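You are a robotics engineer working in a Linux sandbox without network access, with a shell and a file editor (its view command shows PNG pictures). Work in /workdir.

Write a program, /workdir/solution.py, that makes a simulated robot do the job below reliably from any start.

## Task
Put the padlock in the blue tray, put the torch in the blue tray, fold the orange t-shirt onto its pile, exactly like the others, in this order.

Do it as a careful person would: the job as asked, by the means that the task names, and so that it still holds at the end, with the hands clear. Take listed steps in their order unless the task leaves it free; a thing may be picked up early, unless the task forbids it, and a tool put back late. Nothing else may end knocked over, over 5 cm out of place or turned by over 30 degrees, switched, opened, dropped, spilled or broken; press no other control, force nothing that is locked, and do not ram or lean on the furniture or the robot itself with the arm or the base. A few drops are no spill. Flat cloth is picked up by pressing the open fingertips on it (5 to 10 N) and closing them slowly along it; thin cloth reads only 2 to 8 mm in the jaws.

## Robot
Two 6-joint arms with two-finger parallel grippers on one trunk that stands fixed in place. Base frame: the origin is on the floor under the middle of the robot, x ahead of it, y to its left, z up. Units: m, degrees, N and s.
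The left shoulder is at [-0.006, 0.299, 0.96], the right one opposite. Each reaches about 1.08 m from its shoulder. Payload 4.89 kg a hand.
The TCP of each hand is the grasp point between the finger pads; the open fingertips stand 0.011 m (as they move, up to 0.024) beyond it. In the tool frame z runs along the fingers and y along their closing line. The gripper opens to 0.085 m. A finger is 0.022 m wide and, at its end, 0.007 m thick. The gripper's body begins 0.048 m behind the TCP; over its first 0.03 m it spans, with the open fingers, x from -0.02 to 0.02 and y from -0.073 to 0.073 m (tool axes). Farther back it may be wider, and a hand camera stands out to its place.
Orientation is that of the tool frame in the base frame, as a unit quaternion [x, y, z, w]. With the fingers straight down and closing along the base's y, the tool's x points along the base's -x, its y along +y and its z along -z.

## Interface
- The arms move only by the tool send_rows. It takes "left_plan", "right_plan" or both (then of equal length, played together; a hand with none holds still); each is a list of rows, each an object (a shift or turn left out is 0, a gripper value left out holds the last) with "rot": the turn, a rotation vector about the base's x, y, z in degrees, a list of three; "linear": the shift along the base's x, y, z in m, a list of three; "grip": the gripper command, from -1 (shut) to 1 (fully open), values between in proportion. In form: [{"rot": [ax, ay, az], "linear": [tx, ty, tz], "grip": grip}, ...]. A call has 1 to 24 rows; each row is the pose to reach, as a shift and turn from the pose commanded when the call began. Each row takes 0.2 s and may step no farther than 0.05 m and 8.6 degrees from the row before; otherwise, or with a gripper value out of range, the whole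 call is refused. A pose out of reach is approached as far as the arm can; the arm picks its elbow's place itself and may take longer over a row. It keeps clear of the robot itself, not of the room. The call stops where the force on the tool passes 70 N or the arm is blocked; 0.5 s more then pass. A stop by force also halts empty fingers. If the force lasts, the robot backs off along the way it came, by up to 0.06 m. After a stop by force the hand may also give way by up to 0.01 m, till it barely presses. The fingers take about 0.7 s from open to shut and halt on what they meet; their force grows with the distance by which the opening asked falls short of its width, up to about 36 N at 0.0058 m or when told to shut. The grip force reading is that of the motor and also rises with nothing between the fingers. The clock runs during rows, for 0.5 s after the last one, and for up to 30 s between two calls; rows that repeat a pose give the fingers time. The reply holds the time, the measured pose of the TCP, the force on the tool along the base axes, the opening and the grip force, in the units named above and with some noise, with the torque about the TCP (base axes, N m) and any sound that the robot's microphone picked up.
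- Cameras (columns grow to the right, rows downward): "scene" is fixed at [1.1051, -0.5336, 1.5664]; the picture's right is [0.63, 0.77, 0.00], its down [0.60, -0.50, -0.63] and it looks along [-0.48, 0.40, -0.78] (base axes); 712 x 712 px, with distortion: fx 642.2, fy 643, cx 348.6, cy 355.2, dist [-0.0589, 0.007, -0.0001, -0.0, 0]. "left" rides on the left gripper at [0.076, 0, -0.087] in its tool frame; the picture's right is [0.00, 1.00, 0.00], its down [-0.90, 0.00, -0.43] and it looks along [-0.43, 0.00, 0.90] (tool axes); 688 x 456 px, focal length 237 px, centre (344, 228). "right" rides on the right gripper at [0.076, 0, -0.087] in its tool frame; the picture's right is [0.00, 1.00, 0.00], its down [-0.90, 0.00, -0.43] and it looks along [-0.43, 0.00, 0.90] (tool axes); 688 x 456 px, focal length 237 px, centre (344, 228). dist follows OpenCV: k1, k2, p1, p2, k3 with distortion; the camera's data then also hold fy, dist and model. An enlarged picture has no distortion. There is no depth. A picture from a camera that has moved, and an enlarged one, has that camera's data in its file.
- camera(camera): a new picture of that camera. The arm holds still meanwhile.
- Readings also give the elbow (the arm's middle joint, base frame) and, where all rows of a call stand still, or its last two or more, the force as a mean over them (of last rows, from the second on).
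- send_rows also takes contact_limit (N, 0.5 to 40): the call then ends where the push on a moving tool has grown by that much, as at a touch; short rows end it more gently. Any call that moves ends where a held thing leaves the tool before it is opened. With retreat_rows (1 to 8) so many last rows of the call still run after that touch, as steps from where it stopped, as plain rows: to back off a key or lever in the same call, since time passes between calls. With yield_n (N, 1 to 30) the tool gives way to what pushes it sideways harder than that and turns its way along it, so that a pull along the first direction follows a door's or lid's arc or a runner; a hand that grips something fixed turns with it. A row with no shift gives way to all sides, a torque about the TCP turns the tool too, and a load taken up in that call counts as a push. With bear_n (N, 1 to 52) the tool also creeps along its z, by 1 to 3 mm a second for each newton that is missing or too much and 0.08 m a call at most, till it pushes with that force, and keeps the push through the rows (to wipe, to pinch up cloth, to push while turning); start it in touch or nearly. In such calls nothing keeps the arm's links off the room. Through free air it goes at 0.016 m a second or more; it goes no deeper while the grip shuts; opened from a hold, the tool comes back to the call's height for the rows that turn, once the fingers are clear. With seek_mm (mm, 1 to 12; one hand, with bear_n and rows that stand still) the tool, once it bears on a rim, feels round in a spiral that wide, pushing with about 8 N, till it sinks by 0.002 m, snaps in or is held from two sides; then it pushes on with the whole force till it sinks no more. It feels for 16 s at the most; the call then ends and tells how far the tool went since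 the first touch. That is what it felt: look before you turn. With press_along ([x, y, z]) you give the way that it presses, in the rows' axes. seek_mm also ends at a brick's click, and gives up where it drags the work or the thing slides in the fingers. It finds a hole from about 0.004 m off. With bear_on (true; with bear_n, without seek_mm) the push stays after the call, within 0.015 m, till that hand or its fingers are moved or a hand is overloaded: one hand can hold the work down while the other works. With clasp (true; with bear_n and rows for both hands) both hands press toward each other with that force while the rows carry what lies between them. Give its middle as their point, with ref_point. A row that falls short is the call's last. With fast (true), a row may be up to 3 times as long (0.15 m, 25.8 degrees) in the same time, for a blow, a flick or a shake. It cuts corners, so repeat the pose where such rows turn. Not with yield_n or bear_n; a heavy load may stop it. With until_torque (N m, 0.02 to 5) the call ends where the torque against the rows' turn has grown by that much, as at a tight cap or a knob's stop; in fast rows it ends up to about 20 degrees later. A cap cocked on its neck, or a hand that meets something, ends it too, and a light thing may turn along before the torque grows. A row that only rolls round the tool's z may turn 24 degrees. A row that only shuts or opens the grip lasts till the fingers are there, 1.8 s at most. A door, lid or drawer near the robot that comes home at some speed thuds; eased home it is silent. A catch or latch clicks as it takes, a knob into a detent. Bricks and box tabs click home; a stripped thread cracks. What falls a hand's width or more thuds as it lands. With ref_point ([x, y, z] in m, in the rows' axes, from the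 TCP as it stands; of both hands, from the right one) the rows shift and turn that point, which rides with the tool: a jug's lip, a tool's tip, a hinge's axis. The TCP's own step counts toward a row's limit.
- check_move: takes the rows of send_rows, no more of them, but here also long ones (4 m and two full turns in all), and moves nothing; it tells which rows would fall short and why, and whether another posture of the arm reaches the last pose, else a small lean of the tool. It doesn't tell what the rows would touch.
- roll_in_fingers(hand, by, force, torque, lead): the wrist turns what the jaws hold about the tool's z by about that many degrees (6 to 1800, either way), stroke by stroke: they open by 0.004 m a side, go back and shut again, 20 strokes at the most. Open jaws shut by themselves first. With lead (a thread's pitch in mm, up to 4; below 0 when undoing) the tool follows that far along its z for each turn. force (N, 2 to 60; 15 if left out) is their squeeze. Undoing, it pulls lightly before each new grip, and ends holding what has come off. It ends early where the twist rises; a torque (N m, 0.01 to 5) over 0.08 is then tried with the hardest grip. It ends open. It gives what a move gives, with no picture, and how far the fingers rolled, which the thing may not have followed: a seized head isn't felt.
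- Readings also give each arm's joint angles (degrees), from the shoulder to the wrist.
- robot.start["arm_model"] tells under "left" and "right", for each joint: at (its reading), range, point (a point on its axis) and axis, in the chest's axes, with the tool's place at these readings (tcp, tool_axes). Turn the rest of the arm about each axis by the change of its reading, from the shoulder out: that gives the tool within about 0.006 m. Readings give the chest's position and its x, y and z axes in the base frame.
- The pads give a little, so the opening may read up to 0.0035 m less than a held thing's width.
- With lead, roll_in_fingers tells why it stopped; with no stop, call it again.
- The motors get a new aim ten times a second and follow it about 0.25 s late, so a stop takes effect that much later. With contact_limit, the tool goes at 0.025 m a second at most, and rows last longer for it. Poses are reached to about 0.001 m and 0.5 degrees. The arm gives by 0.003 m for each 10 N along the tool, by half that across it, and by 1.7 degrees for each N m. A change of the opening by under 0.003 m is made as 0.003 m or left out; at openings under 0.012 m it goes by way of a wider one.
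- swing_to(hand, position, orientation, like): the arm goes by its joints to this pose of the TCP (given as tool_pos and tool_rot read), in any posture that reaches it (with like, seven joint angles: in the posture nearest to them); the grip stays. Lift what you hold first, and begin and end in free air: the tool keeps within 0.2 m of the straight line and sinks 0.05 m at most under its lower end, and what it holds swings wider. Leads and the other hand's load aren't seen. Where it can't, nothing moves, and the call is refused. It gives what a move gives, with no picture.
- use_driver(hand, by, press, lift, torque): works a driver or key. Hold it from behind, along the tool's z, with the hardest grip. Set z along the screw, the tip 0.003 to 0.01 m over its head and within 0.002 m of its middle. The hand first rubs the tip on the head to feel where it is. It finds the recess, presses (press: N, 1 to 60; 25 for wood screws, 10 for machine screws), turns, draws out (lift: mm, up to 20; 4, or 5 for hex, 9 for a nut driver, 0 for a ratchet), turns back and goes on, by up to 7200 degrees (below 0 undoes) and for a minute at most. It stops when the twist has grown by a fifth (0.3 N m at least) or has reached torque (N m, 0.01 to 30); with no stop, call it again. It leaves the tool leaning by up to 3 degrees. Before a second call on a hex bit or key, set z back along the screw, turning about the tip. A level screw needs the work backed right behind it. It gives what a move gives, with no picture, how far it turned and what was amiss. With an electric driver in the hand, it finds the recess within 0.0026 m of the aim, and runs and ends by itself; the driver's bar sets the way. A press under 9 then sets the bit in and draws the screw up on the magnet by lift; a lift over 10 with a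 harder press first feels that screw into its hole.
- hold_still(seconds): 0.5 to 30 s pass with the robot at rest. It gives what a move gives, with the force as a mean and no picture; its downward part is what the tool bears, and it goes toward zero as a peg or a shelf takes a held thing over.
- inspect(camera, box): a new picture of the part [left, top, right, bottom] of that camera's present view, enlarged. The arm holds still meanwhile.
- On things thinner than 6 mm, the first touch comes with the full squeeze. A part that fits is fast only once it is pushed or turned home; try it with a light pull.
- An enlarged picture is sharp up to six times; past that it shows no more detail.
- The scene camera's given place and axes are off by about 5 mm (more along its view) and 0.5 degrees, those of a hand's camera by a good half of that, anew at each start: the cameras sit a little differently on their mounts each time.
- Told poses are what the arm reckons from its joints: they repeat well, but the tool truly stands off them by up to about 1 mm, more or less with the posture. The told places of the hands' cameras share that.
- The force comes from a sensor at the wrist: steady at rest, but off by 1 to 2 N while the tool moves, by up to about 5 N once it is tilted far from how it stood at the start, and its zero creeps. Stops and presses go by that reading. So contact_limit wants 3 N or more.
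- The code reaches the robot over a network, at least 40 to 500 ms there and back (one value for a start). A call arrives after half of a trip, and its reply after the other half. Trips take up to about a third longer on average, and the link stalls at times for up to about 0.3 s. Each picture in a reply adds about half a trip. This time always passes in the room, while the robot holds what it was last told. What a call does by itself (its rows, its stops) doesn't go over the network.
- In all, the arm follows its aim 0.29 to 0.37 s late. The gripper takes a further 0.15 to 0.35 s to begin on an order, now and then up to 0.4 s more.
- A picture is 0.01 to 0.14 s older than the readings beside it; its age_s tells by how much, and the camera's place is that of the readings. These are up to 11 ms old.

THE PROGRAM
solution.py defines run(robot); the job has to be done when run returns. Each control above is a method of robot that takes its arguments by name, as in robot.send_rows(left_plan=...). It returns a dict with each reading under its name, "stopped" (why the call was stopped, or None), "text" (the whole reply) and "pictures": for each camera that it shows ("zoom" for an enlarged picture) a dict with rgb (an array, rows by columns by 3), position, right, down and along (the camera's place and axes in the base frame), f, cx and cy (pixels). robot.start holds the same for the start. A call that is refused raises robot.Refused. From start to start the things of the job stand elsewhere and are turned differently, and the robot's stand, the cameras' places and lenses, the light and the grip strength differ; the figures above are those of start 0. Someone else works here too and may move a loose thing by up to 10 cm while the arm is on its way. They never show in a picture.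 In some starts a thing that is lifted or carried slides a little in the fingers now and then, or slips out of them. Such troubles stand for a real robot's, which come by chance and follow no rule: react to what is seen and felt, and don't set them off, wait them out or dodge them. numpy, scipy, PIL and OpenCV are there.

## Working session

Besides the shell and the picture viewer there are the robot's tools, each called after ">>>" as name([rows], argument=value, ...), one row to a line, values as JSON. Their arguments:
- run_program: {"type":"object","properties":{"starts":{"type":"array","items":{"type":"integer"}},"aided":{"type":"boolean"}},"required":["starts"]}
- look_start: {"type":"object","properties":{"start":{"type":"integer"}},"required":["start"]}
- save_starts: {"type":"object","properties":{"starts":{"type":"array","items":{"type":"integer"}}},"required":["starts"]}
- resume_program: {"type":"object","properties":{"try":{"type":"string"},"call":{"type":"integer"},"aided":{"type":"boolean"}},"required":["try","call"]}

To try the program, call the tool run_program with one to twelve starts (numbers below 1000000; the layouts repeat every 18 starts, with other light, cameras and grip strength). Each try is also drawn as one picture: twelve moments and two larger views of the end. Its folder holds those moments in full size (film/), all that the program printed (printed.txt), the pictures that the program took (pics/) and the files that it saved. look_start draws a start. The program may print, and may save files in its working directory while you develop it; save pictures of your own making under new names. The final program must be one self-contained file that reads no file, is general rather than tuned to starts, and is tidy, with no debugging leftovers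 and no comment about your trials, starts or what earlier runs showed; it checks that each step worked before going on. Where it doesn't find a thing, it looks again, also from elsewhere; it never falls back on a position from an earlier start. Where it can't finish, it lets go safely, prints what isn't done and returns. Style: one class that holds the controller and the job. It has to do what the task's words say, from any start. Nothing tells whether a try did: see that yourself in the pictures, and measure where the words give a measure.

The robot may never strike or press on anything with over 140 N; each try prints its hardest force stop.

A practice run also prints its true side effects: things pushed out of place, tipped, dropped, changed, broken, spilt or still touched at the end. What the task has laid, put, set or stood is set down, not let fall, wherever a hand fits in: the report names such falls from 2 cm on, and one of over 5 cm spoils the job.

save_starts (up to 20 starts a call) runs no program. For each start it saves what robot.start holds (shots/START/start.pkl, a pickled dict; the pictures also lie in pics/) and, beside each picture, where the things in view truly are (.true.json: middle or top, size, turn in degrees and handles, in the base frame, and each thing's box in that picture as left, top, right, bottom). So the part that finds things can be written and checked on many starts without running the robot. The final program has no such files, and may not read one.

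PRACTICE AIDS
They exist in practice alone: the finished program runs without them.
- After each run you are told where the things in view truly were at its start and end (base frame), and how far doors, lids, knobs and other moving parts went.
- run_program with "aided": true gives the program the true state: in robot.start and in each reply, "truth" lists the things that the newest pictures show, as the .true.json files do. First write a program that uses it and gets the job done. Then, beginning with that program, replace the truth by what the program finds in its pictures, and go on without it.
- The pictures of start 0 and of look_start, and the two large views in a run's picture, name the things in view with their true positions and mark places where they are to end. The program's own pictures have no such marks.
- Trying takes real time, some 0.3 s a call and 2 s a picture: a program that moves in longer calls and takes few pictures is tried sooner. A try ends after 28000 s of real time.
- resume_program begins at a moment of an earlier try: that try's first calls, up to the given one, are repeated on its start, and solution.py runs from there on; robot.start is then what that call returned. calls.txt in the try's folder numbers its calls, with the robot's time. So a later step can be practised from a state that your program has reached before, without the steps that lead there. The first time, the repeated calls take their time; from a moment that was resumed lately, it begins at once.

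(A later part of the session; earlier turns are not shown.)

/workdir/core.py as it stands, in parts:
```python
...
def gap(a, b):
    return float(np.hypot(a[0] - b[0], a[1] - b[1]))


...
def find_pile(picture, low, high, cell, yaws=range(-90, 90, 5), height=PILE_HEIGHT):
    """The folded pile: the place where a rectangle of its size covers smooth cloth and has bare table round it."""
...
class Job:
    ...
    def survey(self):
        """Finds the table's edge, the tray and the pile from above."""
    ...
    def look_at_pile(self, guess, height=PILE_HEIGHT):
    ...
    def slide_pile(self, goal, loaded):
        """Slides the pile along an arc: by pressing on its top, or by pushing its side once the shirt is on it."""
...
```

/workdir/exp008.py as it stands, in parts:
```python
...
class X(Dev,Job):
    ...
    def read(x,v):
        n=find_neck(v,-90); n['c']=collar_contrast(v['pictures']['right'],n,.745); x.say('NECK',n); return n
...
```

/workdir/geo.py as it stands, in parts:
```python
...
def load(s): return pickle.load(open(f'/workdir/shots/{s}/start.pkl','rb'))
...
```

```bash
cd /workdir && sed -n 520,982p core.py
```

```text
        total = len(next(iter(poses.values())))
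        origin = {hand: (self.position(hand), self.rotation(hand)) for hand in poses}
        for first in range(0, total, 24):
            plan = {}
            for hand in poses:
                start, facing = origin[hand]
                rows = plan[hand + "_plan"] = []
                for position, rotation, opening in poses[hand][first:first + 24]:
                    rows.append({"linear": (position - start).tolist(),
                                 "rot": (rotation * facing.inv()).as_rotvec(degrees=True).tolist()})
                    if opening is not None:
                        rows[-1]["grip"] = float(np.clip(2 * opening / OPEN - 1, -1, 1))
                    origin[hand] = (position, rotation)
            if self.send(**plan, **options):
                break
        return self.now["stopped"]

    def travel(self, **goals):
        return self.move(0.1, **goals)

    def twist(self, hand):
        return attitude(hand, self.position(hand), self.rotation(hand))[2]

    def grip(self, hand, opening):
        return self.move(**{hand: (None, None, opening)})

    # ------------------------------------------------------------ looking

    def picture(self, camera):
        picture = dict(self.robot.camera(camera=camera)["pictures"][camera])
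        if camera in HANDS:
            clear = np.ones(picture["rgb"].shape[:2], np.uint8)
            if self.opening(camera) > OPEN - 0.006:
                mirrored = np.array([clear.shape[1], 0]) + FINGER_OUTLINE * (-1, 1)
                cv2.fillPoly(clear, [FINGER_OUTLINE], 0)
                cv2.fillPoly(clear, [mirrored], 0)
            else:
                clear[232:] = 0
            picture["clear"] = clear
        return picture

    def viewpoint(self, hand, spot, height, yaw=0.0):
        """A pose that holds the hand's camera as nearly as it can straight over the spot."""
        away = unit(at(spot, 0) - at(shoulder(hand), 0))
        for back in np.arange(0, 0.7, 0.02):
            camera = at(spot, TABLE + height) - back * away
            slant = np.degrees(np.arctan2(back * away @ toward(yaw), height))
            for extra in (-8, -3):
                rotation = turned(yaw, slant + extra)
                position = camera - rotation.apply([0.076, 0, -0.087])
                if reachable(hand, position, rotation, 18):
                    return position, rotation, OPEN
        raise Setback("no place to look from")

    def park(self, hand):
        return np.array([0.5, 0.55 * SIDE[hand], 1.2]), turned(0, 10), OPEN

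    def survey(self):
        """Finds the table's edge, the tray and the pile from above."""
        self.travel(**{hand: (np.array([0.6, y, 1.33]), turned(0, 8), OPEN)
                       for hand, y in (("left", 0.3), ("right", -0.5))})
        pictures = {hand: self.picture(hand) for hand in HANDS}
        self.edge = find_near_edge([plan_view(pictures[hand], (0.36, y - 0.4), (0.76, y + 0.4), 0.0025)
                                    for hand, y in (("left", 0.1), ("right", -0.4))])
        return pictures

    # ------------------------------------------------------------ padlock and torch

    def nearer_hand(self, spot):
        return "left" if spot[1] > -0.12 else "right"

    def search(self, finder, pictures=()):
        """Runs a finder over the table on the given pictures, then on new ones from other places."""
        low, high = (self.edge - 0.02, -1.1), (self.edge + 0.6, 0.95)
        for picture in pictures:
            found = finder(picture, low, high, 0.002)
            if found:
                return found
        for hand, y in (("left", 0.3), ("left", 0.6), ("left", 0.0), ("right", -0.3), ("right", -0.7)):
            self.travel(**{hand: self.viewpoint(hand, (self.edge + 0.2, y), 0.45), OTHER[hand]: self.park(OTHER[hand])})
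            found = finder(self.picture(hand), low, high, 0.002) or finder(self.picture("scene"), low, high, 0.002)
            if found:
                return found
        return None

    def look_closely(self, hand, finder, rough, height):
        """Looks from straight above, again while the thing is not under the camera."""
        for _ in range(3):
            self.travel(**{hand: self.viewpoint(hand, rough["middle"], height)})
            found = finder(self.picture(hand), rough["middle"] - 0.22, rough["middle"] + 0.22, 0.001)
            if found is None:
                raise Setback("lost sight of it")
            if gap(found["middle"], rough["middle"]) < 0.03:
                break
            rough = found
        return found

    def carry_plan(self, hand, thing, spot, yaw):
        """The tool's rotations for taking a thing and for setting it down level, its length along yaw."""
        best = None
        for lean in (0, 8, -8, 16, -16, 24, -24, 32, -32):
            for take in (thing["yaw"], thing["yaw"] + 180):
                for put in (yaw, yaw + 180):
                    poses = [(at(place, TABLE + rise), turned(angle, lean))
                             for place, angle in ((thing["middle"], take), (spot, put)) for rise in (0.02, 0.12)]
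                    if all(reachable(hand, *pose, 20) for pose in poses):
                        cost = 8 * abs(lean) + sum(abs(joints(hand, *pose)[5]) for pose in poses) / 8
                        if best is None or cost < best[0]:
                            best = (cost, poses[0][1], poses[2][1])
        if best is None:
            raise Setback("out of reach")
        return best[1:]

    def in_tray(self, thing):
        offset = thing["middle"] - self.tray["middle"]
        return (abs(offset @ toward(self.tray["yaw"])[:2]) < 0.066
                and abs(offset @ toward(self.tray["yaw"] + 90)[:2]) < 0.046)

    def tray_spot(self, end):
        along = toward(90 + wrap(self.tray["yaw"] - 90, 180))[:2]
        return self.tray["middle"] + 0.033 * end * along

    def put_in_tray(self, name, end, pictures):
        def finder(picture, low, high, cell):
            return find_thing(picture, name, low, high, cell)

        thing, tray = self.search(finder, pictures), self.search(find_tray, pictures)
        if thing is None or tray is None:
            raise Setback(f"the {name} or the tray is not to be seen")
        hand = self.nearer_hand((thing["middle"] + tray["middle"]) / 2)
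        if self.position(OTHER[hand])[1] * SIDE[hand] > -0.4:
            self.travel(**{OTHER[hand]: self.park(OTHER[hand])})
        self.tray = self.look_closely(hand, find_tray, tray, 0.3)
        thing = self.look_closely(hand, finder, thing, 0.24)
        if self.in_tray(thing):
            return
        take, put = self.carry_plan(hand, thing, self.tray_spot(end), self.tray["yaw"] + 90)
        self.pick_up(hand, name, thing, take, finder)
        self.set_down(hand, name, end, put, (put * take.inv()).apply(toward(thing["yaw"]))[:2])
        self.travel(**{hand: self.viewpoint(hand, self.tray["middle"], 0.3)})
        picture = self.picture(hand)
        self.tray = refit_tray(picture, self.tray) or self.tray
        thing = finder(picture, self.tray["middle"] - 0.2, self.tray["middle"] + 0.2, 0.001)
        if thing is None or not self.in_tray(thing):
            raise Setback(f"the {name} is not in the tray")

    def grasp_point(self, name, place, rotation, floor):
        """The TCP for holding a thing that lies at place, with the fingertips just clear of its floor."""
        along = rotation.apply(UP)
        height = tcp_for(at(place, floor + 0.004), rotation, THINGS[name]["width"])[2]
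        middle = at(place, floor + THINGS[name]["height"] / 2 + 0.002)
        return middle + along * (height - middle[2]) / along[2]

    def pick_up(self, hand, name, thing, take, finder):
        width = THINGS[name]["width"]
        grasp = self.grasp_point(name, thing["middle"], take, TABLE)
        self.travel(**{hand: (grasp + 0.07 * UP, take, OPEN)})
        again = finder(self.picture(hand), thing["middle"] - 0.15, thing["middle"] + 0.15, 0.001)
        if again is None or gap(again["middle"], thing["middle"]) > 0.012:
            raise Setback(f"the {name} has been moved")
        self.move(**{hand: [(grasp + 0.05 * UP, take, width + 0.022), (grasp + 0.032 * UP, take)]}, rest=1)
        touched = self.move(**{hand: (grasp, take)}, contact_limit=6)
        if not touched:
            self.grip(hand, 0)
        if touched or abs(self.opening(hand) - width) > 0.007:
            self.move(**{hand: [(None, None, width + 0.022), (grasp + 0.1 * UP, take)]})
            raise Setback(f"the {name} did not come between the jaws")
        self.carry(hand, name, [(grasp + 0.02 * UP, take), (grasp + CARRY * UP, take)])

    def set_down(self, hand, name, end, put, pointing):
        """Carries the thing just over the tray's rim, checks where the tray is now, and lowers it to a touch."""
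        for _ in range(4):
            place = self.tray_spot(end) - THINGS[name]["overhang"] * pointing
            goal = self.grasp_point(name, place, put, TABLE + TRAY_FLOOR)
            self.carry(hand, name, (goal + (CARRY - TRAY_FLOOR) * UP, put))
            tray = refit_tray(self.picture(hand), self.tray) or self.tray_from_afar(OTHER[hand])
            if gap(tray["middle"], self.tray["middle"]) < 0.008 and abs(wrap(tray["yaw"] - self.tray["yaw"], 180)) < 5:
                break
            twist = Rot.from_euler("z", wrap(tray["yaw"] - self.tray["yaw"], 180), degrees=True)
            put, pointing, self.tray = twist * put, twist.apply(at(pointing, 0))[:2], tray
        self.move(**{hand: (goal - 0.004 * UP, put)}, contact_limit=5)
        if self.opening(hand) > 0.02 and self.position(hand)[2] > goal[2] + 0.018:
            self.move(**{hand: (self.position(hand) + 0.006 * UP,)})
            inward = unit(at(self.tray["middle"] - place, 0))
            self.move(**{hand: (self.position(hand) + 0.012 * inward,)})
            self.move(**{hand: (goal + 0.012 * inward - 0.004 * UP, put)}, contact_limit=5)
        here = self.position(hand)
        self.move(**{hand: [(None, None, THINGS[name]["width"] + 0.012), (), (here + 0.02 * UP,), (here + 0.1 * UP,)]})

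    def tray_from_afar(self, hand):
        tray = find_tray(self.picture("scene"), self.tray["middle"] - 0.3, self.tray["middle"] + 0.3, 0.002)
        return tray or self.tray

    def carry(self, hand, name, way):
        self.move(**{hand: way})
        if self.now["stopped"] or self.opening(hand) < THINGS[name]["width"] - 0.01:
            if self.opening(hand) > THINGS[name]["width"] - 0.01:
                self.move(**{hand: (self.position(hand) - CARRY * UP,)}, contact_limit=5)
            self.move(**{hand: [(None, None, THINGS[name]["width"] + 0.015), (self.position(hand) + 0.1 * UP,)]})
            raise Setback(f"the {name} slipped out of the jaws")

    # ------------------------------------------------------------ cloth

    def cloth_view(self, *pictures, z=TABLE + 0.005):
        """A plan of the table with the shirt's outline; the pile's place is left out."""
        low, high = (self.edge - 0.1, self.low - 0.3), (self.edge + 0.7, self.high + 0.2)
        view, nearest = None, None
        for picture in pictures:
            part, camera = plan_view(picture, low, high, 0.0025, z), picture["position"]
            raised = camera[:2] + (corners(self.pile) - camera[:2]) * (camera[2] - z) / (camera[2] - TABLE - PILE_HEIGHT)
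            hull = cv2.convexHull(((np.vstack([raised, corners(self.pile)]) - low) / 0.0025)[:, ::-1].astype(np.int32))
            part["seen"] &= ~grown(cv2.fillConvexPoly(np.zeros(part["seen"].shape, np.uint8), hull, 1), 7)
            distance = np.where(part["seen"], np.hypot(part["x"] - camera[0], part["y"] - camera[1]), np.inf)
            if view is None:
                view, nearest = part, distance
            else:
                view["rgb"][distance < nearest] = part["rgb"][distance < nearest]
                view["seen"] |= part["seen"]
        view["seen"] &= view["x"] > self.edge
        view["known"] = shrunk(view["seen"], 4)
        found = pieces(view, grown(shrunk(colour_mask(view, "cloth"), 1), 1), 0.004)
        if not found:
            raise Setback("the shirt is not to be seen")
        view["shirt"] = found[0]
        return view

    def slide_tray(self, shift):
        """Takes the tray by the rim at its left end and slides it over the table."""
        along = toward(90 + wrap(self.tray["yaw"] - 90, 180))
        rim = at(self.tray["middle"], TABLE + TRAY_RIM + 0.011) + 0.083 * along
        goal = rim + at(shift, 0)
        rotation = next(turned(heading(along) - 90, lean) for lean in range(0, 44, 4)
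                        if all(reachable("left", place + rise * UP, turned(heading(along) - 90, lean), 20)
                               for place in (rim, goal) for rise in (0, 0.06)))
        self.travel(left=[(rim + 0.06 * UP, rotation, 0.03), (), ()])
        self.move(left=[(rim + 0.02 * UP,), (rim,), (None, None, 0)])
        self.move(0.03, left=[(goal,), (), (None, None, 0.03), (goal + 0.06 * UP,)])
        self.travel(left=self.viewpoint("left", goal[:2] - 0.083 * along[:2], 0.3))
        guess = dict(self.tray, middle=self.tray["middle"] + shift)
        self.tray = refit_tray(self.picture("left"), guess) or guess

    def look_at_pile(self, guess, height=PILE_HEIGHT):
        self.travel(right=self.viewpoint("right", guess["middle"], 0.46), rest=1)
        picture = self.picture("right")
        low, high = guess["middle"] - 0.4, guess["middle"] + 0.4
        rough = find_pile(picture, low, high, 0.005, guess["yaw"] + np.arange(-45, 46, 5), height)
        if rough is None:
            raise Setback("the pile is not to be seen")
        self.pile = find_pile(picture, low, high, 0.0025, rough["yaw"] + np.arange(-4, 5), height) or rough

    def slide_pile(self, goal, loaded):
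        """Slides the pile along an arc: by pressing on its top, or by pushing its side once the shirt is on it."""
        pile, turn = self.pile, goal["yaw"] - self.pile["yaw"]
        course = heading(goal["middle"] - pile["middle"]) - pile["yaw"] - turn / 2
        length = gap(goal["middle"], pile["middle"]) / np.sinc(turn / 360)
        turn = np.clip(turn, -125 * length, 125 * length)
        slant = wrap(course, 90)
        if loaded and abs(slant) > 28:
            length *= np.cos(np.radians(slant)) / np.cos(np.radians(28))
            course, slant = course - slant + 28 * np.sign(slant), 28 * np.sign(slant)
        contact = -0.045 * np.radians(turn) / length * toward(course + 90)[:2]
        twist = heading(at(pile["middle"] + goal["middle"], 0) / 2 - shoulder("right")) - turn / 2
        if loaded:
            normal, half = toward(course - slant)[:2], np.array([PILE_LENGTH, PILE_WIDTH]) / 2
            contact -= toward(course)[:2] * (contact @ normal + half @ np.abs(normal)) / np.cos(np.radians(slant))
            contact = np.where(np.abs(normal) > 0.5, contact - 0.011 * normal, np.clip(contact, 0.06 - half, half - 0.06))
            twist += wrap(pile["yaw"] + course - slant - twist, 180)
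        shares = np.linspace(0, 1, 9)
        frames = [dict(yaw=pile["yaw"] + share * turn, middle=pile["middle"] + share * length * np.sinc(share * turn / 360)
                       * toward(pile["yaw"] + course + share * turn / 2)[:2]) for share in shares]
        spots = [at(placed(frame, *contact), TABLE + (0.004 if loaded else PILE_HEIGHT)) for frame in frames]
        outward = heading(spots[4] - shoulder("right")) - turn / 2
        for lean in range(0, 40, 3):
            rotations = [from_attitude([*lean * toward(outward + share * turn)[:2], twist + share * turn]) for share in shares]
            way = [(tcp_for(spot, rotation, OPEN) + 0.046 * abs(rotation.apply([0, 1.0, 0])[2]) * UP, rotation)
                   for spot, rotation in zip(spots, rotations)]
            if all(reachable("right", *pose, 16) for pose in way):
                break
        else:
            raise Setback("the pile is out of reach")
        behind = -0.025 * toward(pile["yaw"] + course - slant) if loaded else 0.006 * UP
        self.travel(right=[(way[0][0] + behind + 0.08 * UP, way[0][1], OPEN), (way[0][0] + behind + 0.02 * UP,), (way[0][0] + behind,)])
        if loaded:
            self.move(0.025, right=way)
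        else:
            self.move(right=way[0], bear_n=10, rest=5)
            sunk = (self.position("right") - way[0][0]) * UP
            self.move(0.025, right=[(position + sunk, rotation) for position, rotation in way[1:]], bear_n=10)
        behind = -0.015 * toward(pile["yaw"] + turn + course - slant) if loaded else 0.01 * UP
        here = self.position("right") + behind
        self.travel(right=[(here,), held("right", here + 0.09 * UP, self.twist("right"))])
        return frames[-1]

    def make_room(self):
        """Slides the tray toward the table's end and lays out the place for folding."""
        self.low = corners(self.pile)[:, 1].max()
        ys = corners(self.tray)[:, 1]
        shift = min(max(0.5, self.low + 0.95) - ys.min(), self.end - 0.02 - ys.max())
        if shift > 0.03:
            self.slide_tray(np.array([0, shift]))
        self.high = corners(self.tray)[:, 1].min()
        self.centre = min(max(0.0, self.low + 0.39), self.high - 0.41)

    def holds_cloth(self, hand):
        return 0.0008 < self.opening(hand) < 0.02

    def haul(self, holding, step=0.075, **ways):
        """Moves with cloth in these hands."""
        if self.move(step, **ways) or not all(map(self.holds_cloth, holding)):
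            raise Setback("the shirt slipped out of the jaws")

    def pinch(self, opening=0.045, press=0.0, **grasps):
        """Presses the open fingertips on the cloth at these poses and shuts them."""
        rise = tip_length(0) - tip_length(opening)
        self.move(0.1, **{hand: [(position + 0.05 * UP, rotation, opening), (position + 0.02 * UP,), (position + 0.005 * UP,),
                                 (position - press * UP,), (), (position + (rise - press) * UP, None, 0), (), (), (), ()]
                          for hand, (position, rotation) in grasps.items()})
        if not all(map(self.holds_cloth, grasps)):
            raise Setback("a pinch missed the shirt")

    def tip_grasp(self, hand, view, tip, prefer=0.0, floor=TABLE):
        """The pose for pinching a point of the outline, just inside it."""
        inward = inward_at(view, tip)
        return pinch_pose(hand, tip + 0.022 * inward, heading(inward) + 90, 0.045, prefer, floor)

    def take_heap(self, hand):
        self.travel(**{hand: self.viewpoint(hand, (self.edge + 0.25, (self.low + self.high) / 2 - 0.1), 0.5),
                       OTHER[hand]: self.park(OTHER[hand])})
        view = self.cloth_view(self.picture(hand), z=TABLE + 0.07)
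        mask = view["shirt"]["mask"]
        position, rotation = pinch_pose(hand, (view["x"][mask].mean(), view["y"][mask].mean()), 90, 0.06, floor=TABLE + 0.075)
        self.move(0.1, **{hand: [(position + 0.09 * UP, rotation, 0.06), (position + 0.045 * UP,), (position + 0.015 * UP,),
                                 (position,), (position + 0.002 * UP, None, 0), (), (), (), ()]})

    def take_lowest(self, hand, length):
        """Lets the shirt hang from this hand, trails its lowest end on the table and takes that with the other."""
        side, other = SIDE[hand], OTHER[hand]
        x = self.edge + 0.1
        farthest = 0.42 - np.sqrt(0.8 ** 2 - (x - 0.06) ** 2)
        top = np.array([x, side * max(side * self.centre - 0.15, farthest), 1.56])
        z = TABLE + length - 0.24

        def fits(place):
            return self.low - 0.1 < place[1] < self.high - 0.14 and gap(place, shoulder(hand)) < span(z) - 0.02

        options = [(far, angle) for far in np.arange(0.15, 0.46, 0.02) for angle in range(0, 80, 5)
                   if fits(top + far * toward(side * angle))]
        far, angle = max(options, key=lambda option: option[0] + 0.002 * option[1], default=(0.15, 0))
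        direction = toward(side * angle)
        here = self.position(hand)
        way = [here + 0.06 * UP, at(here * 0.3 + top * 0.7, 1.1), top, top,
               at(top + 0.12 * far * direction, TABLE + length + 0.04), at(top + 0.8 * far * direction, z), at(top + far * direction, z)]
        twists = np.interp(range(7), (0, 2), (self.twist(hand), heading(top - shoulder(hand))))
        away = (np.array([0.55, top[1] - 0.48 * side, 1.15]), turned(40 * side, 10))
        self.haul([hand], 0.085, **{hand: [held(hand, place, twist) for place, twist in zip(way, twists)],
                                    other: [(None, None, OPEN), away, (), (), (), (),
                                            self.viewpoint(other, top - 0.02 * direction, 0.36, 40 * side)]}, rest=1)
        view = self.cloth_view(self.picture(other))
        self.pinch(**{other: self.tip_grasp(other, view, extreme(view["shirt"]["outline"], -direction))})

    def pair(self, x, z, width, y=None):
        """Poses for both hands side by side, as far out as both reach; they turn with the line between them."""
        y = self.centre if y is None else y
        x = min(x, 0.06 + np.sqrt(span(z) ** 2 - (abs(0.42 - width / 2) + abs(y)) ** 2))
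        turn = wrap(90 - heading(self.position("left") - self.position("right")))
        return {hand: held(hand, np.array([x, y + side * width / 2, z]), np.clip(self.twist(hand) + turn, -100, 100))
                for hand, side in SIDE.items()}

    def haul_pair(self, *pairs, step=0.075, rest=0):
        self.haul(HANDS, step, rest=rest, **{hand: [pair[hand] for pair in pairs] for hand in HANDS})

    def stretch(self, most):
        """Draws the hands apart till the cloth between them is taut, and returns its length."""
        line = self.position("left") - self.position("right")
        extra = unit(line) * (most - np.linalg.norm(line)) / 2
        self.move(**{hand: (self.position(hand) + side * extra,) for hand, side in SIDE.items()}, contact_limit=3)
        if not all(map(self.holds_cloth, HANDS)):
            raise Setback("the shirt slipped out of the jaws")
        return np.linalg.norm(self.position("left") - self.position("right"))

    def raised(self, rise):
        return {hand: held(hand, self.position(hand) + rise * UP, self.twist(hand)) for hand in HANDS}

    def tips(self, hand):
        return self.position(hand) + tip_length(0) * self.rotation(hand).apply(UP)

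    def letting_go(self, hand):
        """Waypoints that open the jaws a little and draw them out of the cloth."""
        back = self.position(hand) - 0.03 * self.rotation(hand).apply(UP) + 0.01 * UP
        return [(None, None, 0.035), (back,), (held(hand, back + 0.06 * UP, self.twist(hand)) + (OPEN,))]

    def look_down(self, y=None):
        """Lets go with both hands and maps the shirt from above."""
        y = self.centre if y is None else y
        self.travel(**{hand: (self.letting_go(hand) if self.opening(hand) < 0.03 else [(), (), ()])
                       + [self.viewpoint(hand, (self.edge + 0.25, y + 0.19 * side), 0.48, 90 * side)]
                       for hand, side in SIDE.items()}, rest=1)
        pictures = {hand: self.picture(hand) for hand in HANDS}
        return dict(self.cloth_view(*pictures.values()), pictures=pictures)

    def take_hem(self):
        """Lays the shirt out between the hands; the left lets go and takes the hem's other corner if that shows."""
        edge = self.edge
        self.haul_pair(self.raised(0.05), self.pair(edge + 0.03, 1.3, 0.62), rest=1)
        width = self.stretch(0.84) - 0.02
        far = self.pair(edge + 0.5, 0.85, width)["left"][0][0]
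        self.haul_pair(self.pair(edge - 0.02, 1.2, width), self.pair(far, 0.81 + 2 * max(0, edge + 0.48 - far), width))
        here, twist = self.position("left"), self.twist("left")
        self.travel(left=[held("left", at(here - (0, 0.02, 0), 0.8), twist), (None, None, OPEN), held("left", at(here, 1.0), twist),
                          self.viewpoint("left", (edge + 0.19, self.centre - 0.03), 0.5)], rest=1)
        view = self.cloth_view(self.picture("left"))
        corner = find_hem_corner(view, self.tips("right"))
        if corner is not None:
            self.pinch(left=self.tip_grasp("left", view, corner, -20))
        return corner is not None

    def take_side(self):
        """From the hem's corners: trails the shoulders onto the table and takes the left one with the right hand."""
        edge, y = self.edge, np.clip(self.centre, -0.3, 0.1)
        left, right = self.position("left"), self.position("right")
        width = np.clip(np.linalg.norm(left - right) - 0.04, 0.25, 0.4)
        opened = right + width * unit(unit(left - right) + (0, 0.5, 1.0))
        self.haul(HANDS, left=[(left + 0.04 * UP,), held("left", opened, self.twist("left"))], right=[(), ()])
        self.haul_pair(self.pair(edge + 0.15, 1.3, width, y), self.pair(edge - 0.03, 1.42, width, y), rest=1)
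        width = self.stretch(0.52) - 0.01
        far = self.pair(edge + 0.55, 1.2, width, y)["left"][0][0]
        z = TABLE + 0.34 + 0.95 * (edge + 0.55 - far)
        self.haul_pair(self.pair(edge - 0.04, z + 0.04, width, y), self.pair(far, z, width, y))
        here = self.position("right")
        self.haul(["left"], left=[()], right=[(None, None, OPEN), held("right", here + (-0.15, -0.08, 0.05), self.twist("right")),
                                             self.viewpoint("right", (edge + 0.15, y - 0.02), 0.38)], rest=1)
        view = self.cloth_view(self.picture("right"))
        self.pinch(right=self.tip_grasp("right", view, extreme(view["shirt"]["outline"], (-1, 0.8)), -40))
        lifted = held("right", self.position("right") + 0.06 * UP, self.twist("right"))
        half = {hand: held(hand, place, self.twist(hand) + 30) for hand, place in (
            ("left", np.array([edge + 0.28, y + 0.26, 1.25])), ("right", np.array([edge + 0.05, y - 0.1, 1.08])))}
        self.haul_pair(dict(left=(), right=lifted), half, self.pair(edge - 0.02, 1.36, 0.54), rest=1)
        self.lay_out(self.stretch(0.78) - 0.012, edge + 0.52)

    def lay_out(self, width, far):
        """Draws the hanging shirt over the table's edge and flat onto the table, away from the robot."""
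        edge = self.edge
        far = self.pair(far, 0.79, width)["left"][0][0]
        self.haul_pair(self.pair(edge - 0.06, self.position("left")[2] - 0.04, width), self.pair(edge - 0.05, 1.12, width),
                       self.pair(edge + 0.12, 0.95, width), self.pair(far - 0.08, 0.83, width), self.pair(far, 0.79, width), rest=1)

    def turn_over(self, hem, shoulder_spot):
        """Takes the shirt at two points on its near side, lifts it and lays it out on its other face."""
        across = heading(hem - shoulder_spot) - 90
        self.pinch(left=pinch_pose("left", hem, across, 0.045, 90), right=pinch_pose("right", shoulder_spot, across, 0.045, -90))
        width = gap(hem, shoulder_spot)
        self.haul_pair(self.raised(0.06), self.pair(self.edge + 0.14, 1.1, width), self.pair(self.edge, 1.3, width))
        return width

    def carry_over(self, goals, arch=0.35, least=0.0):
        """Carries pinched cloth in an arch to these spots, so that it folds."""
        ways = {}
        for hand, goal in goals.items():
            start, twist = self.tips(hand), self.twist(hand)
            rise = arch * gap(start, goal)
            ways[hand] = [tips_at(hand, start + (goal - start) * share + rise * height * UP, twist, least * height)
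                          for share, height in ((0.04, 0.3), (0.2, 0.8), (0.5, 1), (0.8, 0.75), (0.95, 0.3), (1, 0))]
        self.haul(goals, 0.06, rest=1, **ways)
```

```bash
cd /workdir && cat exp008.py; cat fake.py dry.py; cat st.py z.py tv.py fin.py; python3 -c "
import json;d=json.load(open('shots/0/pics/000_scene.true.json'));print(json.dumps(d)[:2500])"
```

```text
import sys; sys.path.insert(0,'/workdir')
from dev import *
VAR={1:'B3',2:'B2',3:'P3',4:'B3',5:'B2',8:'A3',9:'B2',10:'P2',12:'B3',13:'A2',14:'B3',16:'B2'}
class X(Dev,Job):
    def rigid(x):
        pics=x.survey(); x.pile=find_pile(pics['right'],(0.4,-1.25),(1.25,0.2),0.005); left=pics['left']; pics=list(pics.values())
        for name,end in (('padlock',1),('torch',-1)):
            for k in range(5):
                try: x.put_in_tray(name,end,pics if k==0 else ()); break
                except Setback as e: x.say('SETBACK',e)
        x.end=find_left_end(left,x.edge,x.tray)
    def read(x,v):
        n=find_neck(v,-90); n['c']=collar_contrast(v['pictures']['right'],n,.745); x.say('NECK',n); return n
    def fold_line(x,v,n,expected):
        o=v['shirt']['outline']; F,N=extreme(o,(1,1)),extreme(o,(-1,1)); L=gap(F,N)
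        d=expected-.0975+((L-expected)/2 if N[0]>x.edge+.02 else 0); x.say('HEM',F,N,L,d)
        hem=nearest_on(o,F+unit(N-F)*min(d,L-.03)); sh=nearest_on(o,placed(n,-.007,-.1375))
        u=unit(hem-sh); return hem-.018*u,sh+.018*u
    def cloth(x):
        var=VAR.get(x.no,'B3'); e=x.edge
        x.take_heap('right'); x.take_lowest('right',.52); x.take_lowest('left',.72)
        for k in range(3):
            if k or var[1]=='3': x.take_lowest('right',.76)
            if x.take_hem(): break
            x.say('NOHEM')
        else: return
        x.take_side(); v=x.look_down(); expected=.455; front=None
        for k in range(4):
            n=x.read(v); o=v['shirt']['outline']
            if n['misfit']>.0046:
                x.say('NONECK'); a,b=extreme(o,(-1,1)),extreme(o,(-1,-1)); a=a+.022*inward_at(v,a); b=b+.022*inward_at(v,b)
                if min(a[0],b[0])<e+.03 or k>1: return
                x.lay_out(x.turn_over(a,b),e+.52); v=x.look_down(); front=None; continue
            front=n['c']>.02 if front is None else front
            x.say('FRONT',front); w=x.turn_over(*x.fold_line(v,n,expected))
            if front and var[0]=='P': x.lay_out(w,e+.58); return x.peel(w)
            x.lay_out(w,e+.45); v=x.look_down(); expected=.37
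            if front: break
            front=True
        else: return
        x.side_fold(v); v=x.look_down(); v,far=x.shift(v)
        x.half(v,far,var[0]=='B')
    def side_fold(x,v):
        n=x.read(v); o=v['shirt']['outline']; f=far_edge(o)
        un=in_frame(f,n['middle'])[1] if n['misfit']<.0046 else .1375
        W=np.clip(2*un,.265,.287); x.say('UN',un,W)
        top=in_frame(f,extreme(o,(1,-1)))[0]
        sl=nearest_on(o,placed(f,top+.06,max(min(un+.27,in_frame(f,np.array([x.edge+.04,x.centre-.25]))[1]),W+.06))); sl=sl+.018*inward_at(v,sl,.04)
        N=extreme(o,(-1,1)); hm=placed(dict(f,middle=N),-.018,-.03)
        spots=dict(left=hm,right=sl); goals={}
        x.pinch(**{h:pinch_pose(h,p,f['yaw']-90,.045,90*SIDE[h]) for h,p in spots.items()})
        for h,p in spots.items():
            a,b=in_frame(f,p); goals[h]=at(placed(f,a,2*W-b+.03),TABLE+.015); x.say('FLAP',h,b-W)
        x.carry_over(goals)
    def strip(x,v):
        o=v['shirt']['outline']; f=far_edge(o); a=in_frame(f,o)[:,0]; st=np.linspace(a.min()+.06,a.max()-.03,9)
        w=side_of(o,f,1,st); x.say('STRIP',f,'len',np.ptp(a).round(3),'near',w.round(3),'far',side_of(o,f,-1,st).round(3))
        return dict(middle=placed(f,(a.min()+a.max())/2,np.median(w)/2),yaw=f['yaw'],length=np.ptp(a),width=np.median(w))
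    def shift(x,v):
        s=x.strip(v); o=v['shirt']['outline']
        def excess(m,far):
            return max(gap(m+(.11 if h==far else -.11,.325*side if side>0 else -.295),shoulder(h))-1.02 for h in HANDS for side in (1,-1))
        far=min(HANDS,key=lambda h:excess(s['middle'],h))
        if excess(s['middle'],far)<0: return v,far
        opts=[(np.array([x.edge+.16,y]),h) for y in np.arange(x.low+.35,x.high-.36,.01) for h in HANDS]
        m,far=min(opts,key=lambda q:10*max(0,excess(*q))+abs(q[0][1]-s['middle'][1])); x.say('SHIFT',m-s['middle'],far,excess(m,far))
        t=dict(middle=m,yaw=90.); at_={'left':.27,'right':-.25}; off={h:side_of(o,s,1,[a])[0]-.012 for h,a in at_.items()}
        x.pinch(**{h:pinch_pose(h,placed(s,a,off[h]),s['yaw']-90,.045,90*SIDE[h],TABLE+.002) for h,a in at_.items()})
        x.haul(HANDS,.05,rest=1,**{h:[(x.position(h)+.015*UP,),tips_at(h,at(placed(t,a,off[h]),TABLE+.012),x.twist(h)+90-s['yaw'])] for h,a in at_.items()})
        return x.look_down(m[1]),far
    def half(x,v,far,hem):
        s=x.strip(v); o=v['shirt']['outline']; sg=1 if hem else -1; grasps={}; goals={}
        for h in HANDS:
            side=-1 if h==far else 1
            c=extreme(o,sg*toward(s['yaw'])+side*toward(s['yaw']+90)); p=placed(dict(s,middle=c),-.02*sg,-.028*side)
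            grasps[h]=pinch_pose(h,p,s['yaw']+90,.045,-90*SIDE[h],TABLE+.002)
            a,b=in_frame(s,p); goals[h]=at(placed(s,-a+sg*(.035 if hem else 0),b),TABLE+.025)
        x.travel(**{h:held(h,g[0]+.12*UP+[0,.03*SIDE[h],0],attitude(h,*g)[2],20) for h,g in grasps.items()})
        x.pinch(**grasps); x.carry_over(goals,least=20)
        x.transfer(x.look_down(s['middle'][1]),s['yaw']+(0 if hem else 180),s['yaw'])
    def peel(x,w):
        r=x.position('left')[0]
        x.haul_pair(x.pair(r-.1,.85,w),x.pair(r-.4,.83,w),x.pair(r-.53,.79,w),x.pair(r-.54,.78,w),step=.06,rest=1)
        v=x.look_down(); s=x.strip(v); x.read(v); o=v['shirt']['outline']; far='left' if x.centre>0 else 'right'
        a=-s['length']/2+.355; sp={h:placed(s,a,side_of(o,s,side,[a])[0]-.022*side) for h,side in ((far,-1),(OTHER[far],1))}
        g={h:pinch_pose(h,p,s['yaw'],.045,0,TABLE+.002) for h,p in sp.items()}
        x.travel(**{h:held(h,q[0]+.12*UP+[0,.03*SIDE[h],0],attitude(h,*q)[2],20) for h,q in g.items()})
        x.pinch(**g); d=toward(s['yaw'])
        x.haul(HANDS,.06,rest=1,**{h:[tips_at(h,at(p,TABLE+z)+t*d,x.twist(h),20) for t,z in ((0,.05),(-.1,.3),(-.15,.39),(-.12,.33),(.1,.12),(.22,.04),(.26,.02))] for h,p in sp.items()})
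        x.transfer(x.look_down(),s['yaw'],s['yaw']+180)
    def transfer(x,v,edge_heading,facing):
        o=v['shirt']['outline']; b=rectangle(o); x.say('PACKET',b)
        f=dict(middle=b['middle'],yaw=edge_heading+wrap(b['yaw']-edge_heading,90)); facing+=f['yaw']-edge_heading
        ext=side_of(o,dict(f,yaw=f['yaw']-90),1,[0])[0]; spot=placed(f,ext-.012)
        turn=wrap(x.pile['yaw']-facing); h='right'
        g=pinch_pose(h,spot,f['yaw'],.055,-turn/2,TABLE+.002)
        x.travel(left=x.park('left'),right=(g[0]+.15*UP,g[1],.055)); x.pinch(.055,right=g)
        tw=x.twist(h); d=toward(f['yaw']); p=x.pile; top=TABLE+PILE_HEIGHT
        way=[tips_at(h,at(spot,TABLE+z)-t*d,tw) for t,z in ((0,.05),(.1,.22),(.25,.34),(.3,.43))]
        way+=[tips_at(h,at(placed(p,.17),top+.39),tw+turn,20)]
        x.haul([h],.06,rest=2,right=way); x.picture('scene')
        x.haul([h],.05,rest=1,right=[tips_at(h,at(placed(p,t),top+z),tw+turn,l) for t,z,l in ((.17,.33,20),(.1,.26,25),(-.05,.11,30),(-.13,.04,35),(-.165,.018,35))])
        x.travel(right=x.letting_go(h)+[x.viewpoint(h,p['middle'],.45)],rest=1); x.picture(h)
def run(robot):
    x=X(robot); x.rigid(); x.make_room(); x.say('yc',x.centre,'edge',x.edge,x.low,x.high)
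    try: x.cloth()
    except Setback as e: x.say('SETBACK',e); print(e); x.picture('scene')
    except Exception: x.say(traceback.format_exc()); print(traceback.format_exc())
"""kinematic dry run of motion plans: no physics"""
import sys; sys.path.insert(0,'/workdir')
from core import *
class Fake:
    def __init__(s):
        s.p={'left':np.array([.5,.55,1.2]),'right':np.array([.5,-.55,1.2])}; s.R={h:turned(0,10) for h in HANDS}; s.w={h:OPEN for h in HANDS}; s.t=0; s.warn=[]; s.start=s.state(); s.minclear=9
    def state(s):
        o={'stopped':None,'text':'','time_s':s.t}
        for h in HANDS: o.update({h+'_tool_pos':s.p[h].tolist(),h+'_tool_rot':s.R[h].as_quat().tolist(),h+'_gripper_width':max(s.w[h],.003),h+'_contact_force':[0,0,0]})
        return o
    def send_rows(s,**k):
        base={h:(s.p[h],s.R[h]) for h in HANDS}; n=max(len(k.get(h+'_plan',[])) for h in HANDS); assert n<=24
        import traceback
        who=[f.name for f in traceback.extract_stack() if f.name not in('<module>','send','play','move','send_rows','travel','haul','haul_pair','pinch','carry_over')][-1]
        for i in range(n):
            for h in HANDS:
                if h+'_plan' not in k: continue
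                r=k[h+'_plan'][i]; p=base[h][0]+r['linear']; R=Rot.from_rotvec(r['rot'],degrees=True)*base[h][1]; m=3 if k.get('fast') else 1
                assert np.linalg.norm(p-s.p[h])<=.05*m+1e-6 and np.degrees((R*s.R[h].inv()).magnitude())<=8.6*m,'step'
                s.p[h],s.R[h]=p,R
                if 'grip' in r: s.w[h]=(r['grip']+1)/2*OPEN
                if not reachable(h,p,R,2): s.warn.append((who,h,p.round(2).tolist(),None if joints(h,p,R) is None else joints(h,p,R).round().tolist()))
            c=clearance(s.p,s.R)
            if c<0.02: s.warn.append((who,'clear',round(c,3),s.p['left'].round(2).tolist(),s.p['right'].round(2).tolist()))
        s.t+=n*.2+.9
        return s.state()
def chain(h,p,R):
    q=joints(h,p,R)
    if q is None: return None
    side=SIDE[h]; sw=np.radians(-side*q[0]); o=np.array([np.cos(sw),np.sin(sw),0]); sd=np.array([-o[1],o[0],0]); l,e=np.radians(q[1:3])
    sh=shoulder(h); el=sh+.425*(o*np.sin(l)+UP*np.cos(l)); w1=el+.392*(o*np.sin(l+e)+UP*np.cos(l+e)); a=R.apply(UP); w=p-.242*a
    w2=w1-side*.134*sd
    return [(sh-side*.137*sd,el-side*.137*sd,.06),(el-side*.137*sd,el,.06),(el,w1,.05),(w1,w2,.05),(w2,w,.05),(w,p-.06*a,.05),(p-.06*a,p+.02*a,.03),(p+R.apply([.076,0,-.087]),p+R.apply([.03,0,-.1]),.03)]
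def clearance(P,R):
    A,B=chain('left',P['left'],R['left']),chain('right',P['right'],R['right'])
    if A is None or B is None: return 9
    t=np.linspace(0,1,8)[:,None]
    pa=np.vstack([a+(b-a)*t for a,b,r in A]); ra=np.repeat([r for *_,r in A],8); pb=np.vstack([a+(b-a)*t for a,b,r in B]); rb=np.repeat([r for *_,r in B],8)
    return (np.linalg.norm(pa[:,None]-pb[None],axis=2)-ra[:,None]-rb[None]).min()
LAY={0:(.6,0.,(.84,-.91),10),1:(.5,.3,(.76,-.56),20),10:(.45,.3,(.78,-.46),-10),13:(.45,.15,(.78,-.68),-5),14:(.6,.4,(.95,-.4),5),15:(.6,.4,(.83,-.55),5),16:(.6,.5,(.92,-.39),-5),2:(.5,.2,(.75,-.74),15),4:(.55,.15,(.88,-.72),20),6:(.55,.15,(.83,-.78),-5),9:(.55,.4,(.82,-.4),15),8:(.45,.15,(.68,-.68),-5),17:(.55,.5,(.86,-.31),5),12:(.45,.45,(.73,-.52),20)}
def setup(x,no):
    e,ty,pm,py=LAY[no]; x.edge=e; x.tray=dict(middle=np.array([e+.27,ty]),yaw=90.,length=.17,width=.13); x.pile=dict(middle=np.array(pm),yaw=float(py),length=.35,width=.28); x.end=ty+.345
import sys; sys.path.insert(0,'/workdir')
import os,time; os.chdir('/tmp')
from fake import *
import core, solution, dev, traceback
core.refit_tray=lambda p,t:t
solution.collar_contrast=lambda *a:.04
HALF=[(0,.025),(.042,.019),(.076,0),(.089,.016),(.208,.058),(.358,.168),(.285,.303),(.235,.283),(.235,.7)]
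SH=np.array(HALF+[(-u,v) for u,v in HALF[:0:-1]])
def render(x,poly,lim=None):
    low=np.array((x.edge-.1,x.low-.3)); X,Y=np.meshgrid(np.arange(low[0],x.edge+.7,.0025),np.arange(low[1],x.high+.2,.0025),indexing='ij')
    m=cv2.fillPoly(np.zeros(X.shape,np.uint8),[np.rint((np.array(poly)-low)/.0025)[:,::-1].astype(np.int32)],1)>0
    v=dict(low=low,cell=.0025,x=X,y=Y,seen=X>x.edge); m&=v['seen']
    if lim: m&=lim(X,Y)
    v['known']=shrunk(v['seen'],4); v['shirt']=pieces(v,m,.004)[0]; return v
class Y(solution.X):
    def picture(s,c): return None
    def say(s,*a):
        if VERB and a and not str(a[0]).startswith(('[',' ')): print(*a)
    def cloth_view(s,*a,**k):
        st=[f.name for f in traceback.extract_stack()]; e,c=s.edge,s.centre
        if 'take_heap' in st: m=np.array([e+.3,s.low+.3]); return render(s,m+[(.1,.1),(.1,-.1),(-.1,-.1),(-.1,.1)])
        if 'take_lowest' in st:
            h=[h for h in HANDS if s.opening(h)<.02][0]; p=s.position(h)[:2]; t=np.array([e+.08,p[1]-.38*SIDE[h]]); return render(s,[t,p+(.05,0),p-(.05,0)])
        if 'take_hem' in st: r=s.tips('right')[:2]; return render(s,[r,r+.43*toward(145)[:2],r+(0,.72)])
        if 'take_side' in st: y=s.position('left')[1]; return render(s,[(e+.07,y+.02),(e+.07,y-.4),(e+.4,y-.4),(e+.4,y)])
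        s.n+=1; var=solution.VAR[s.no]
        ts=lambda ax,y:np.column_stack([ax+SH[:,0],y-.35+SH[:,1]])
        if s.n==1: return render(s,ts(s.last-.215,c),lambda X,Y:X<s.last+.02)
        if var[0]=='P':
            if s.n==2: return render(s,ts(s.last+.135,c),lambda X,Y:abs(X-s.last-.135)<.1375)
            return render(s,ts(s.last,c+.26),lambda X,Y:(abs(X-s.last)<.1375)&(Y<c+.26))
        if s.n==2: s.ax=s.last-.1375; s.y=c; return render(s,ts(s.ax,c),lambda X,Y:X<s.last)
        if 'shift' in st: s.ax=s.last+.125; s.y=s.lasty-.01
        if 'half' in st: return render(s,ts(s.ax,s.y),lambda X,Y:(abs(X-s.ax)<.1375)&((Y<s.y)==(var[0]=='B')))
        return render(s,ts(s.ax,s.y),lambda X,Y:abs(X-s.ax)<.1375)
    def look_down(s,*a):
        s.last,s.lasty=((s.tips('left')+s.tips('right'))/2)[:2]; return super().look_down(*a)
    def stretch(s,m): return super().stretch({.84:.76,.52:.44,.78:.63}[m])
VERB=len(sys.argv)>2
for no in (LAY if not VERB else [int(sys.argv[2])]):
    solution.VAR[no]=sys.argv[1]
    f=Fake(); x=Y(f); x.no=no; x.n=0; setup(x,no); x.make_room(); t=f.t; t0=time.process_time()
    try: x.cloth()
    except Setback as e: print('SB',e,[q.name for q in traceback.extract_tb(e.__traceback__)][1:])
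    W={}
    for w in f.warn: W.setdefault((w[0],w[1]),w[2:])
    print(no,'e %.2f c %.2f'%(x.edge,x.centre),'t',round(f.t-t),'cpu %.1f'%(time.process_time()-t0),len(f.warn),W)
"""st.py run name pattern cols starts... : plan views of the pictures whose log line matches pattern"""
import os,re
from fin import *
def stages(run,s,pat):
    L=open(f'/workdir/runs/{run}_start{s}/log.txt').read(); c,e=map(float,re.search(r'yc (\S+) edge (\S+)',L).groups())
    P=re.findall(r'pic (\S+) (\S*)',L); out=[]; i=0
    while i<len(P):
        n,w=P[i]; fs=[n]
        if i+1<len(P) and P[i+1][1]==w and int(P[i+1][0][:3])==int(n[:3])+1: fs.append(P[i+1][0]); i+=1
        i+=1
        if re.search(pat,w) and 'scene' not in n: out.append((n,w,[f'/workdir/runs/{run}_start{s}/pics/'+f for f in fs]))
    return c,e,out
if __name__=='__main__':
    run,name,pat,cols=sys.argv[1:5]; ims=[]; cell=float(os.environ.get('CELL',.003))
    for s in sys.argv[5:]:
        c,e,st=stages(run,s,pat)
        for n,w,fs in st:
            cc=np.mean([lp(f)['position'][1] for f in fs]) if len(fs)>1 or 'transfer' in w else c
            ims.append(tag(plan(fs,(e-.05,cc-.47),(e+.67,cc+.47),cell),f"{s} {n[:3]} {w[:18]}"))
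    sheet(ims,int(cols),name)
"""z.py name cols cell run:start:pic,pic ... : zoomed plan views round the shirt"""
from fin import *
ims=[]; cell=float(sys.argv[3])
for a in sys.argv[4:]:
    run,s,ns=a.split(':'); fs=[glob.glob(f'runs/{run}_start{s}/pics/{int(n):03d}_*.png')[0] for n in ns.split(',')]
    lo,hi=(.35,-.8),(1.2,.8); im=plan(fs,lo,hi,.005)[::-1,::-1].astype(float); m=(im[...,0]>1.6*im[...,1])&(im[...,0]>40)
    lab,n=ndimage.label(m); c=np.mean([lp(f)['position'][:2] for f in fs],0)
    k=max(range(1,n+1),key=lambda k:(lab==k).sum()/(1+30*gap(np.array(lo)+np.argwhere(lab==k).mean(0)*.005,c)**2)); P=np.array(lo)+np.argwhere(lab==k)*.005
    ims.append(tag(plan(fs,P.min(0)-.03,P.max(0)+.03,cell),a))
sheet(ims,int(sys.argv[2]),sys.argv[1])
from fin import *
def job(run,s):
    x=Job.__new__(Job); L=open(f'/workdir/runs/{run}_start{s}/log.txt').read()
    m=re.search(r'yc (\S+) edge (\S+) (\S+) (\S+)',L); x.centre,x.edge,x.low,x.high=map(float,m.groups())
    x.pile=find_pile(lp(f'/workdir/runs/{run}_start{s}/pics/003_right.png'),(0.4,-1.25),(1.25,0.2),0.005)
    return x,L
def px(v,p): return tuple(int(round(a)) for a in (np.array(v['rgb'].shape[:2])-1-(np.array(p[:2])-v['low'])/v['cell'])[::-1])
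def show(v):
    im=v['rgb'].copy(); im[~v['seen']]//=3; return np.ascontiguousarray(im[::-1,::-1])
def neck_draw(im,v,n):
    for a,b in np.vstack([HALF_NECK,HALF_NECK*(1,-1)]): cv2.circle(im,px(v,placed(n,a,b)),2,(0,255,255),-1)
if __name__=='__main__':
    ims=[]
    for s in (1,10,14,20,22,27,35,49,52,59,62):
        x,L=job('007',s); d=f'runs/007_start{s}/pics/'
        names=re.findall(r'pic (\S+) cloth',L)
        p=lp(d+names[0]); v=x.cloth_view(p); im=show(v)
        r=[l for l in L.split('\n') if 'haul_pair' in l][1]; r=np.array(eval(re.search(r'\| r (\[.*?\])',r).group(1)))
        for c in find_corners(v): cv2.circle(im,px(v,c['tip']),3,(0,255,0),-1)
        h=find_hem_corner(v,r)
        if h is not None: cv2.circle(im,px(v,h),8,(255,255,0),2)
        n=find_neck(v,120,60); neck_draw(im,v,n)
        ims.append(tag(im,f"{s} {n['misfit']*1000:.1f} c{collar_contrast(p,n,.745)*100:.1f}"))
        ps=[lp(d+n) for n in names[-2:]]; v=x.cloth_view(*ps); im=show(v); n=find_neck(v,100,50); neck_draw(im,v,n)
        ims.append(tag(im,f"{s} {n['misfit']*1000:.1f} c{collar_contrast(ps[0],n,.745)*100:.1f}"))
    sheet([i[20:,20:-60] for i in ims] if 0 else ims,4,'a')
"""plan-view montage of the last pictures: fin.py run name starts..."""
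import sys,glob; from t1 import *
from PIL import Image
def plan(files,low=(.3,-.75),high=(1.25,.75),cell=.003):
    acc=None
    for f in files:
        p=lp(f); v=plan_view(p,low,high,cell)
        d=np.hypot(v['x']-p['position'][0],v['y']-p['position'][1]); d[~v['seen']]=9
        if acc is None: acc,best=v['rgb'].copy(),d
        else: m=d<best; acc[m]=v['rgb'][m]; best=np.minimum(best,d)
    acc[best>8]=0
    return acc[::-1,::-1].copy()
def sheet(ims,cols,name):
    H=max(i.shape[0] for i in ims); W=max(i.shape[1] for i in ims)
    ims=[np.pad(i,((0,H-i.shape[0]+3),(0,W-i.shape[1]+3),(0,0))) for i in ims]; ims+=[0*ims[0]]*(-len(ims)%cols)
    Image.fromarray(np.vstack([np.hstack(ims[i:i+cols]) for i in range(0,len(ims),cols)])).save(f'/workdir/view/{name}.png')
def tag(im,t): cv2.putText(im,t,(4,16),0,.55,(0,0,0),3); cv2.putText(im,t,(4,16),0,.55,(255,255,0),1); return im
if __name__=='__main__':
    ims=[]
    for s in sys.argv[3:]:
        fs=[f for f in sorted(glob.glob(f'runs/{sys.argv[1]}_start{s}/pics/*.png')) if 'scene' not in f][-2:]
        c=np.mean([lp(f)['position'][1] for f in fs])
        ims.append(tag(plan(fs,(.35,c-.55),(1.15,c+.55),.0022),s))
    sheet(ims,3,sys.argv[2])
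{"time_s": 0.0, "things": [{"name": "padlock", "centre": [0.725, -0.042, 0.749], "size": [0.042, 0.069, 0.019], "yaw": -107.0, "tilt": 0, "foot_top_z": [0.74, 0.759], "box": [418, 362, 453, 400]}, {"name": "blue tray inside", "top": [0.87, 0.0, 0.744], "size": [0.16, 0.12], "yaw": -90.0}, {"name": "torch", "centre": [0.843, -0.181, 0.754], "size": [0.042, 0.062, 0.028], "yaw": -125.0, "tilt": 0, "foot_top_z": [0.74, 0.768], "box": [408, 462, 444, 509]}, {"name": "orange t-shirt", "centre": [0.901, -0.423, 0.781], "corners": [[1.036, -0.464, 0.742], [0.952, -0.314, 0.751], [0.779, -0.343, 0.752], [0.856, -0.527, 0.769]], "top_z": 0.881, "own_corners": [[0.783, -0.343, 0.742], [0.907, -0.405, 0.741], [0.797, -0.472, 0.743], [0.857, -0.328, 0.741]], "lies_open": 0.13, "neck": [1.033, -0.471, 0.749], "box": [216, 519, 411, 726]}]}
```

```bash
cd /workdir && python3 - <<'E'
import json
for s in (2,4,14):
    for f in ('scene','right'):
        d=json.load(open(f'shots/{s}/pics/000_{f}.true.json'));print(s,f,[ (t['name'],{k:v for k,v in t.items() if k not in('name','box')}) for t in d['things'] if t['name'] not in ('padlock','torch','orange t-shirt','blue tray inside')])
E
cat > solution.py <<'E'
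import sys; sys.path.insert(0,'/workdir')
from dev import *
class X(Dev,Job): pass
def run(robot):
    x=X(robot); pics=x.survey(); p=x.pile=find_pile(pics['right'],(0.4,-1.25),(1.25,0.2),0.005)
    def rep(t): print(t,x.pile['middle'].round(3),x.pile['yaw'],'| true',[(q.get('centre'),q.get('yaw')) for q in x.tr if 'folded' in q['name']][-1:])
    nt=x.note
    def note(o):
        nt(o)
        if o.get('truth'): x.tr=o['truth']
    x.note=note
    x.look_at_pile(p); home=x.pile; rep('home')
    d={0:(-.0,.2,-22),2:(-.05,.2,0),14:(-.15,.0,0),4:(-.12,.1,-10)}[x.no]
    goal=dict(middle=home['middle']+d[:2],yaw=home['yaw']+d[2]); print(goal)
    for loaded,g in ((False,goal),(True,home)):
        for k in range(3):
            if gap(x.pile['middle'],g['middle'])<.015: break
            f=x.slide_pile(g,loaded); print('  aimed',f['middle'].round(3),round(f['yaw'])); x.look_at_pile(f); rep(loaded)
    print(''.join(l[:150]+'\n' for l in open('log.txt').read().split('\n') if '!!' in l)[:500])
E
```

```text
2 scene [('blue tray', {'centre': [0.77, 0.2, 0.757], 'size': [0.17, 0.13, 0.035], 'yaw': -90.0, 'tilt': 0, 'foot_top_z': [0.74, 0.775]})]
2 right [('blue tray', {'centre': [0.77, 0.2, 0.757], 'size': [0.17, 0.13, 0.035], 'yaw': -90.0, 'tilt': 0, 'foot_top_z': [0.74, 0.775]})]
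4 scene [('blue tray', {'centre': [0.82, 0.15, 0.757], 'size': [0.17, 0.13, 0.035], 'yaw': -90.0, 'tilt': 0, 'foot_top_z': [0.74, 0.775]})]
4 right [('blue tray', {'centre': [0.82, 0.15, 0.757], 'size': [0.17, 0.13, 0.035], 'yaw': -90.0, 'tilt': 0, 'foot_top_z': [0.74, 0.775]})]
14 scene []
14 right []
```

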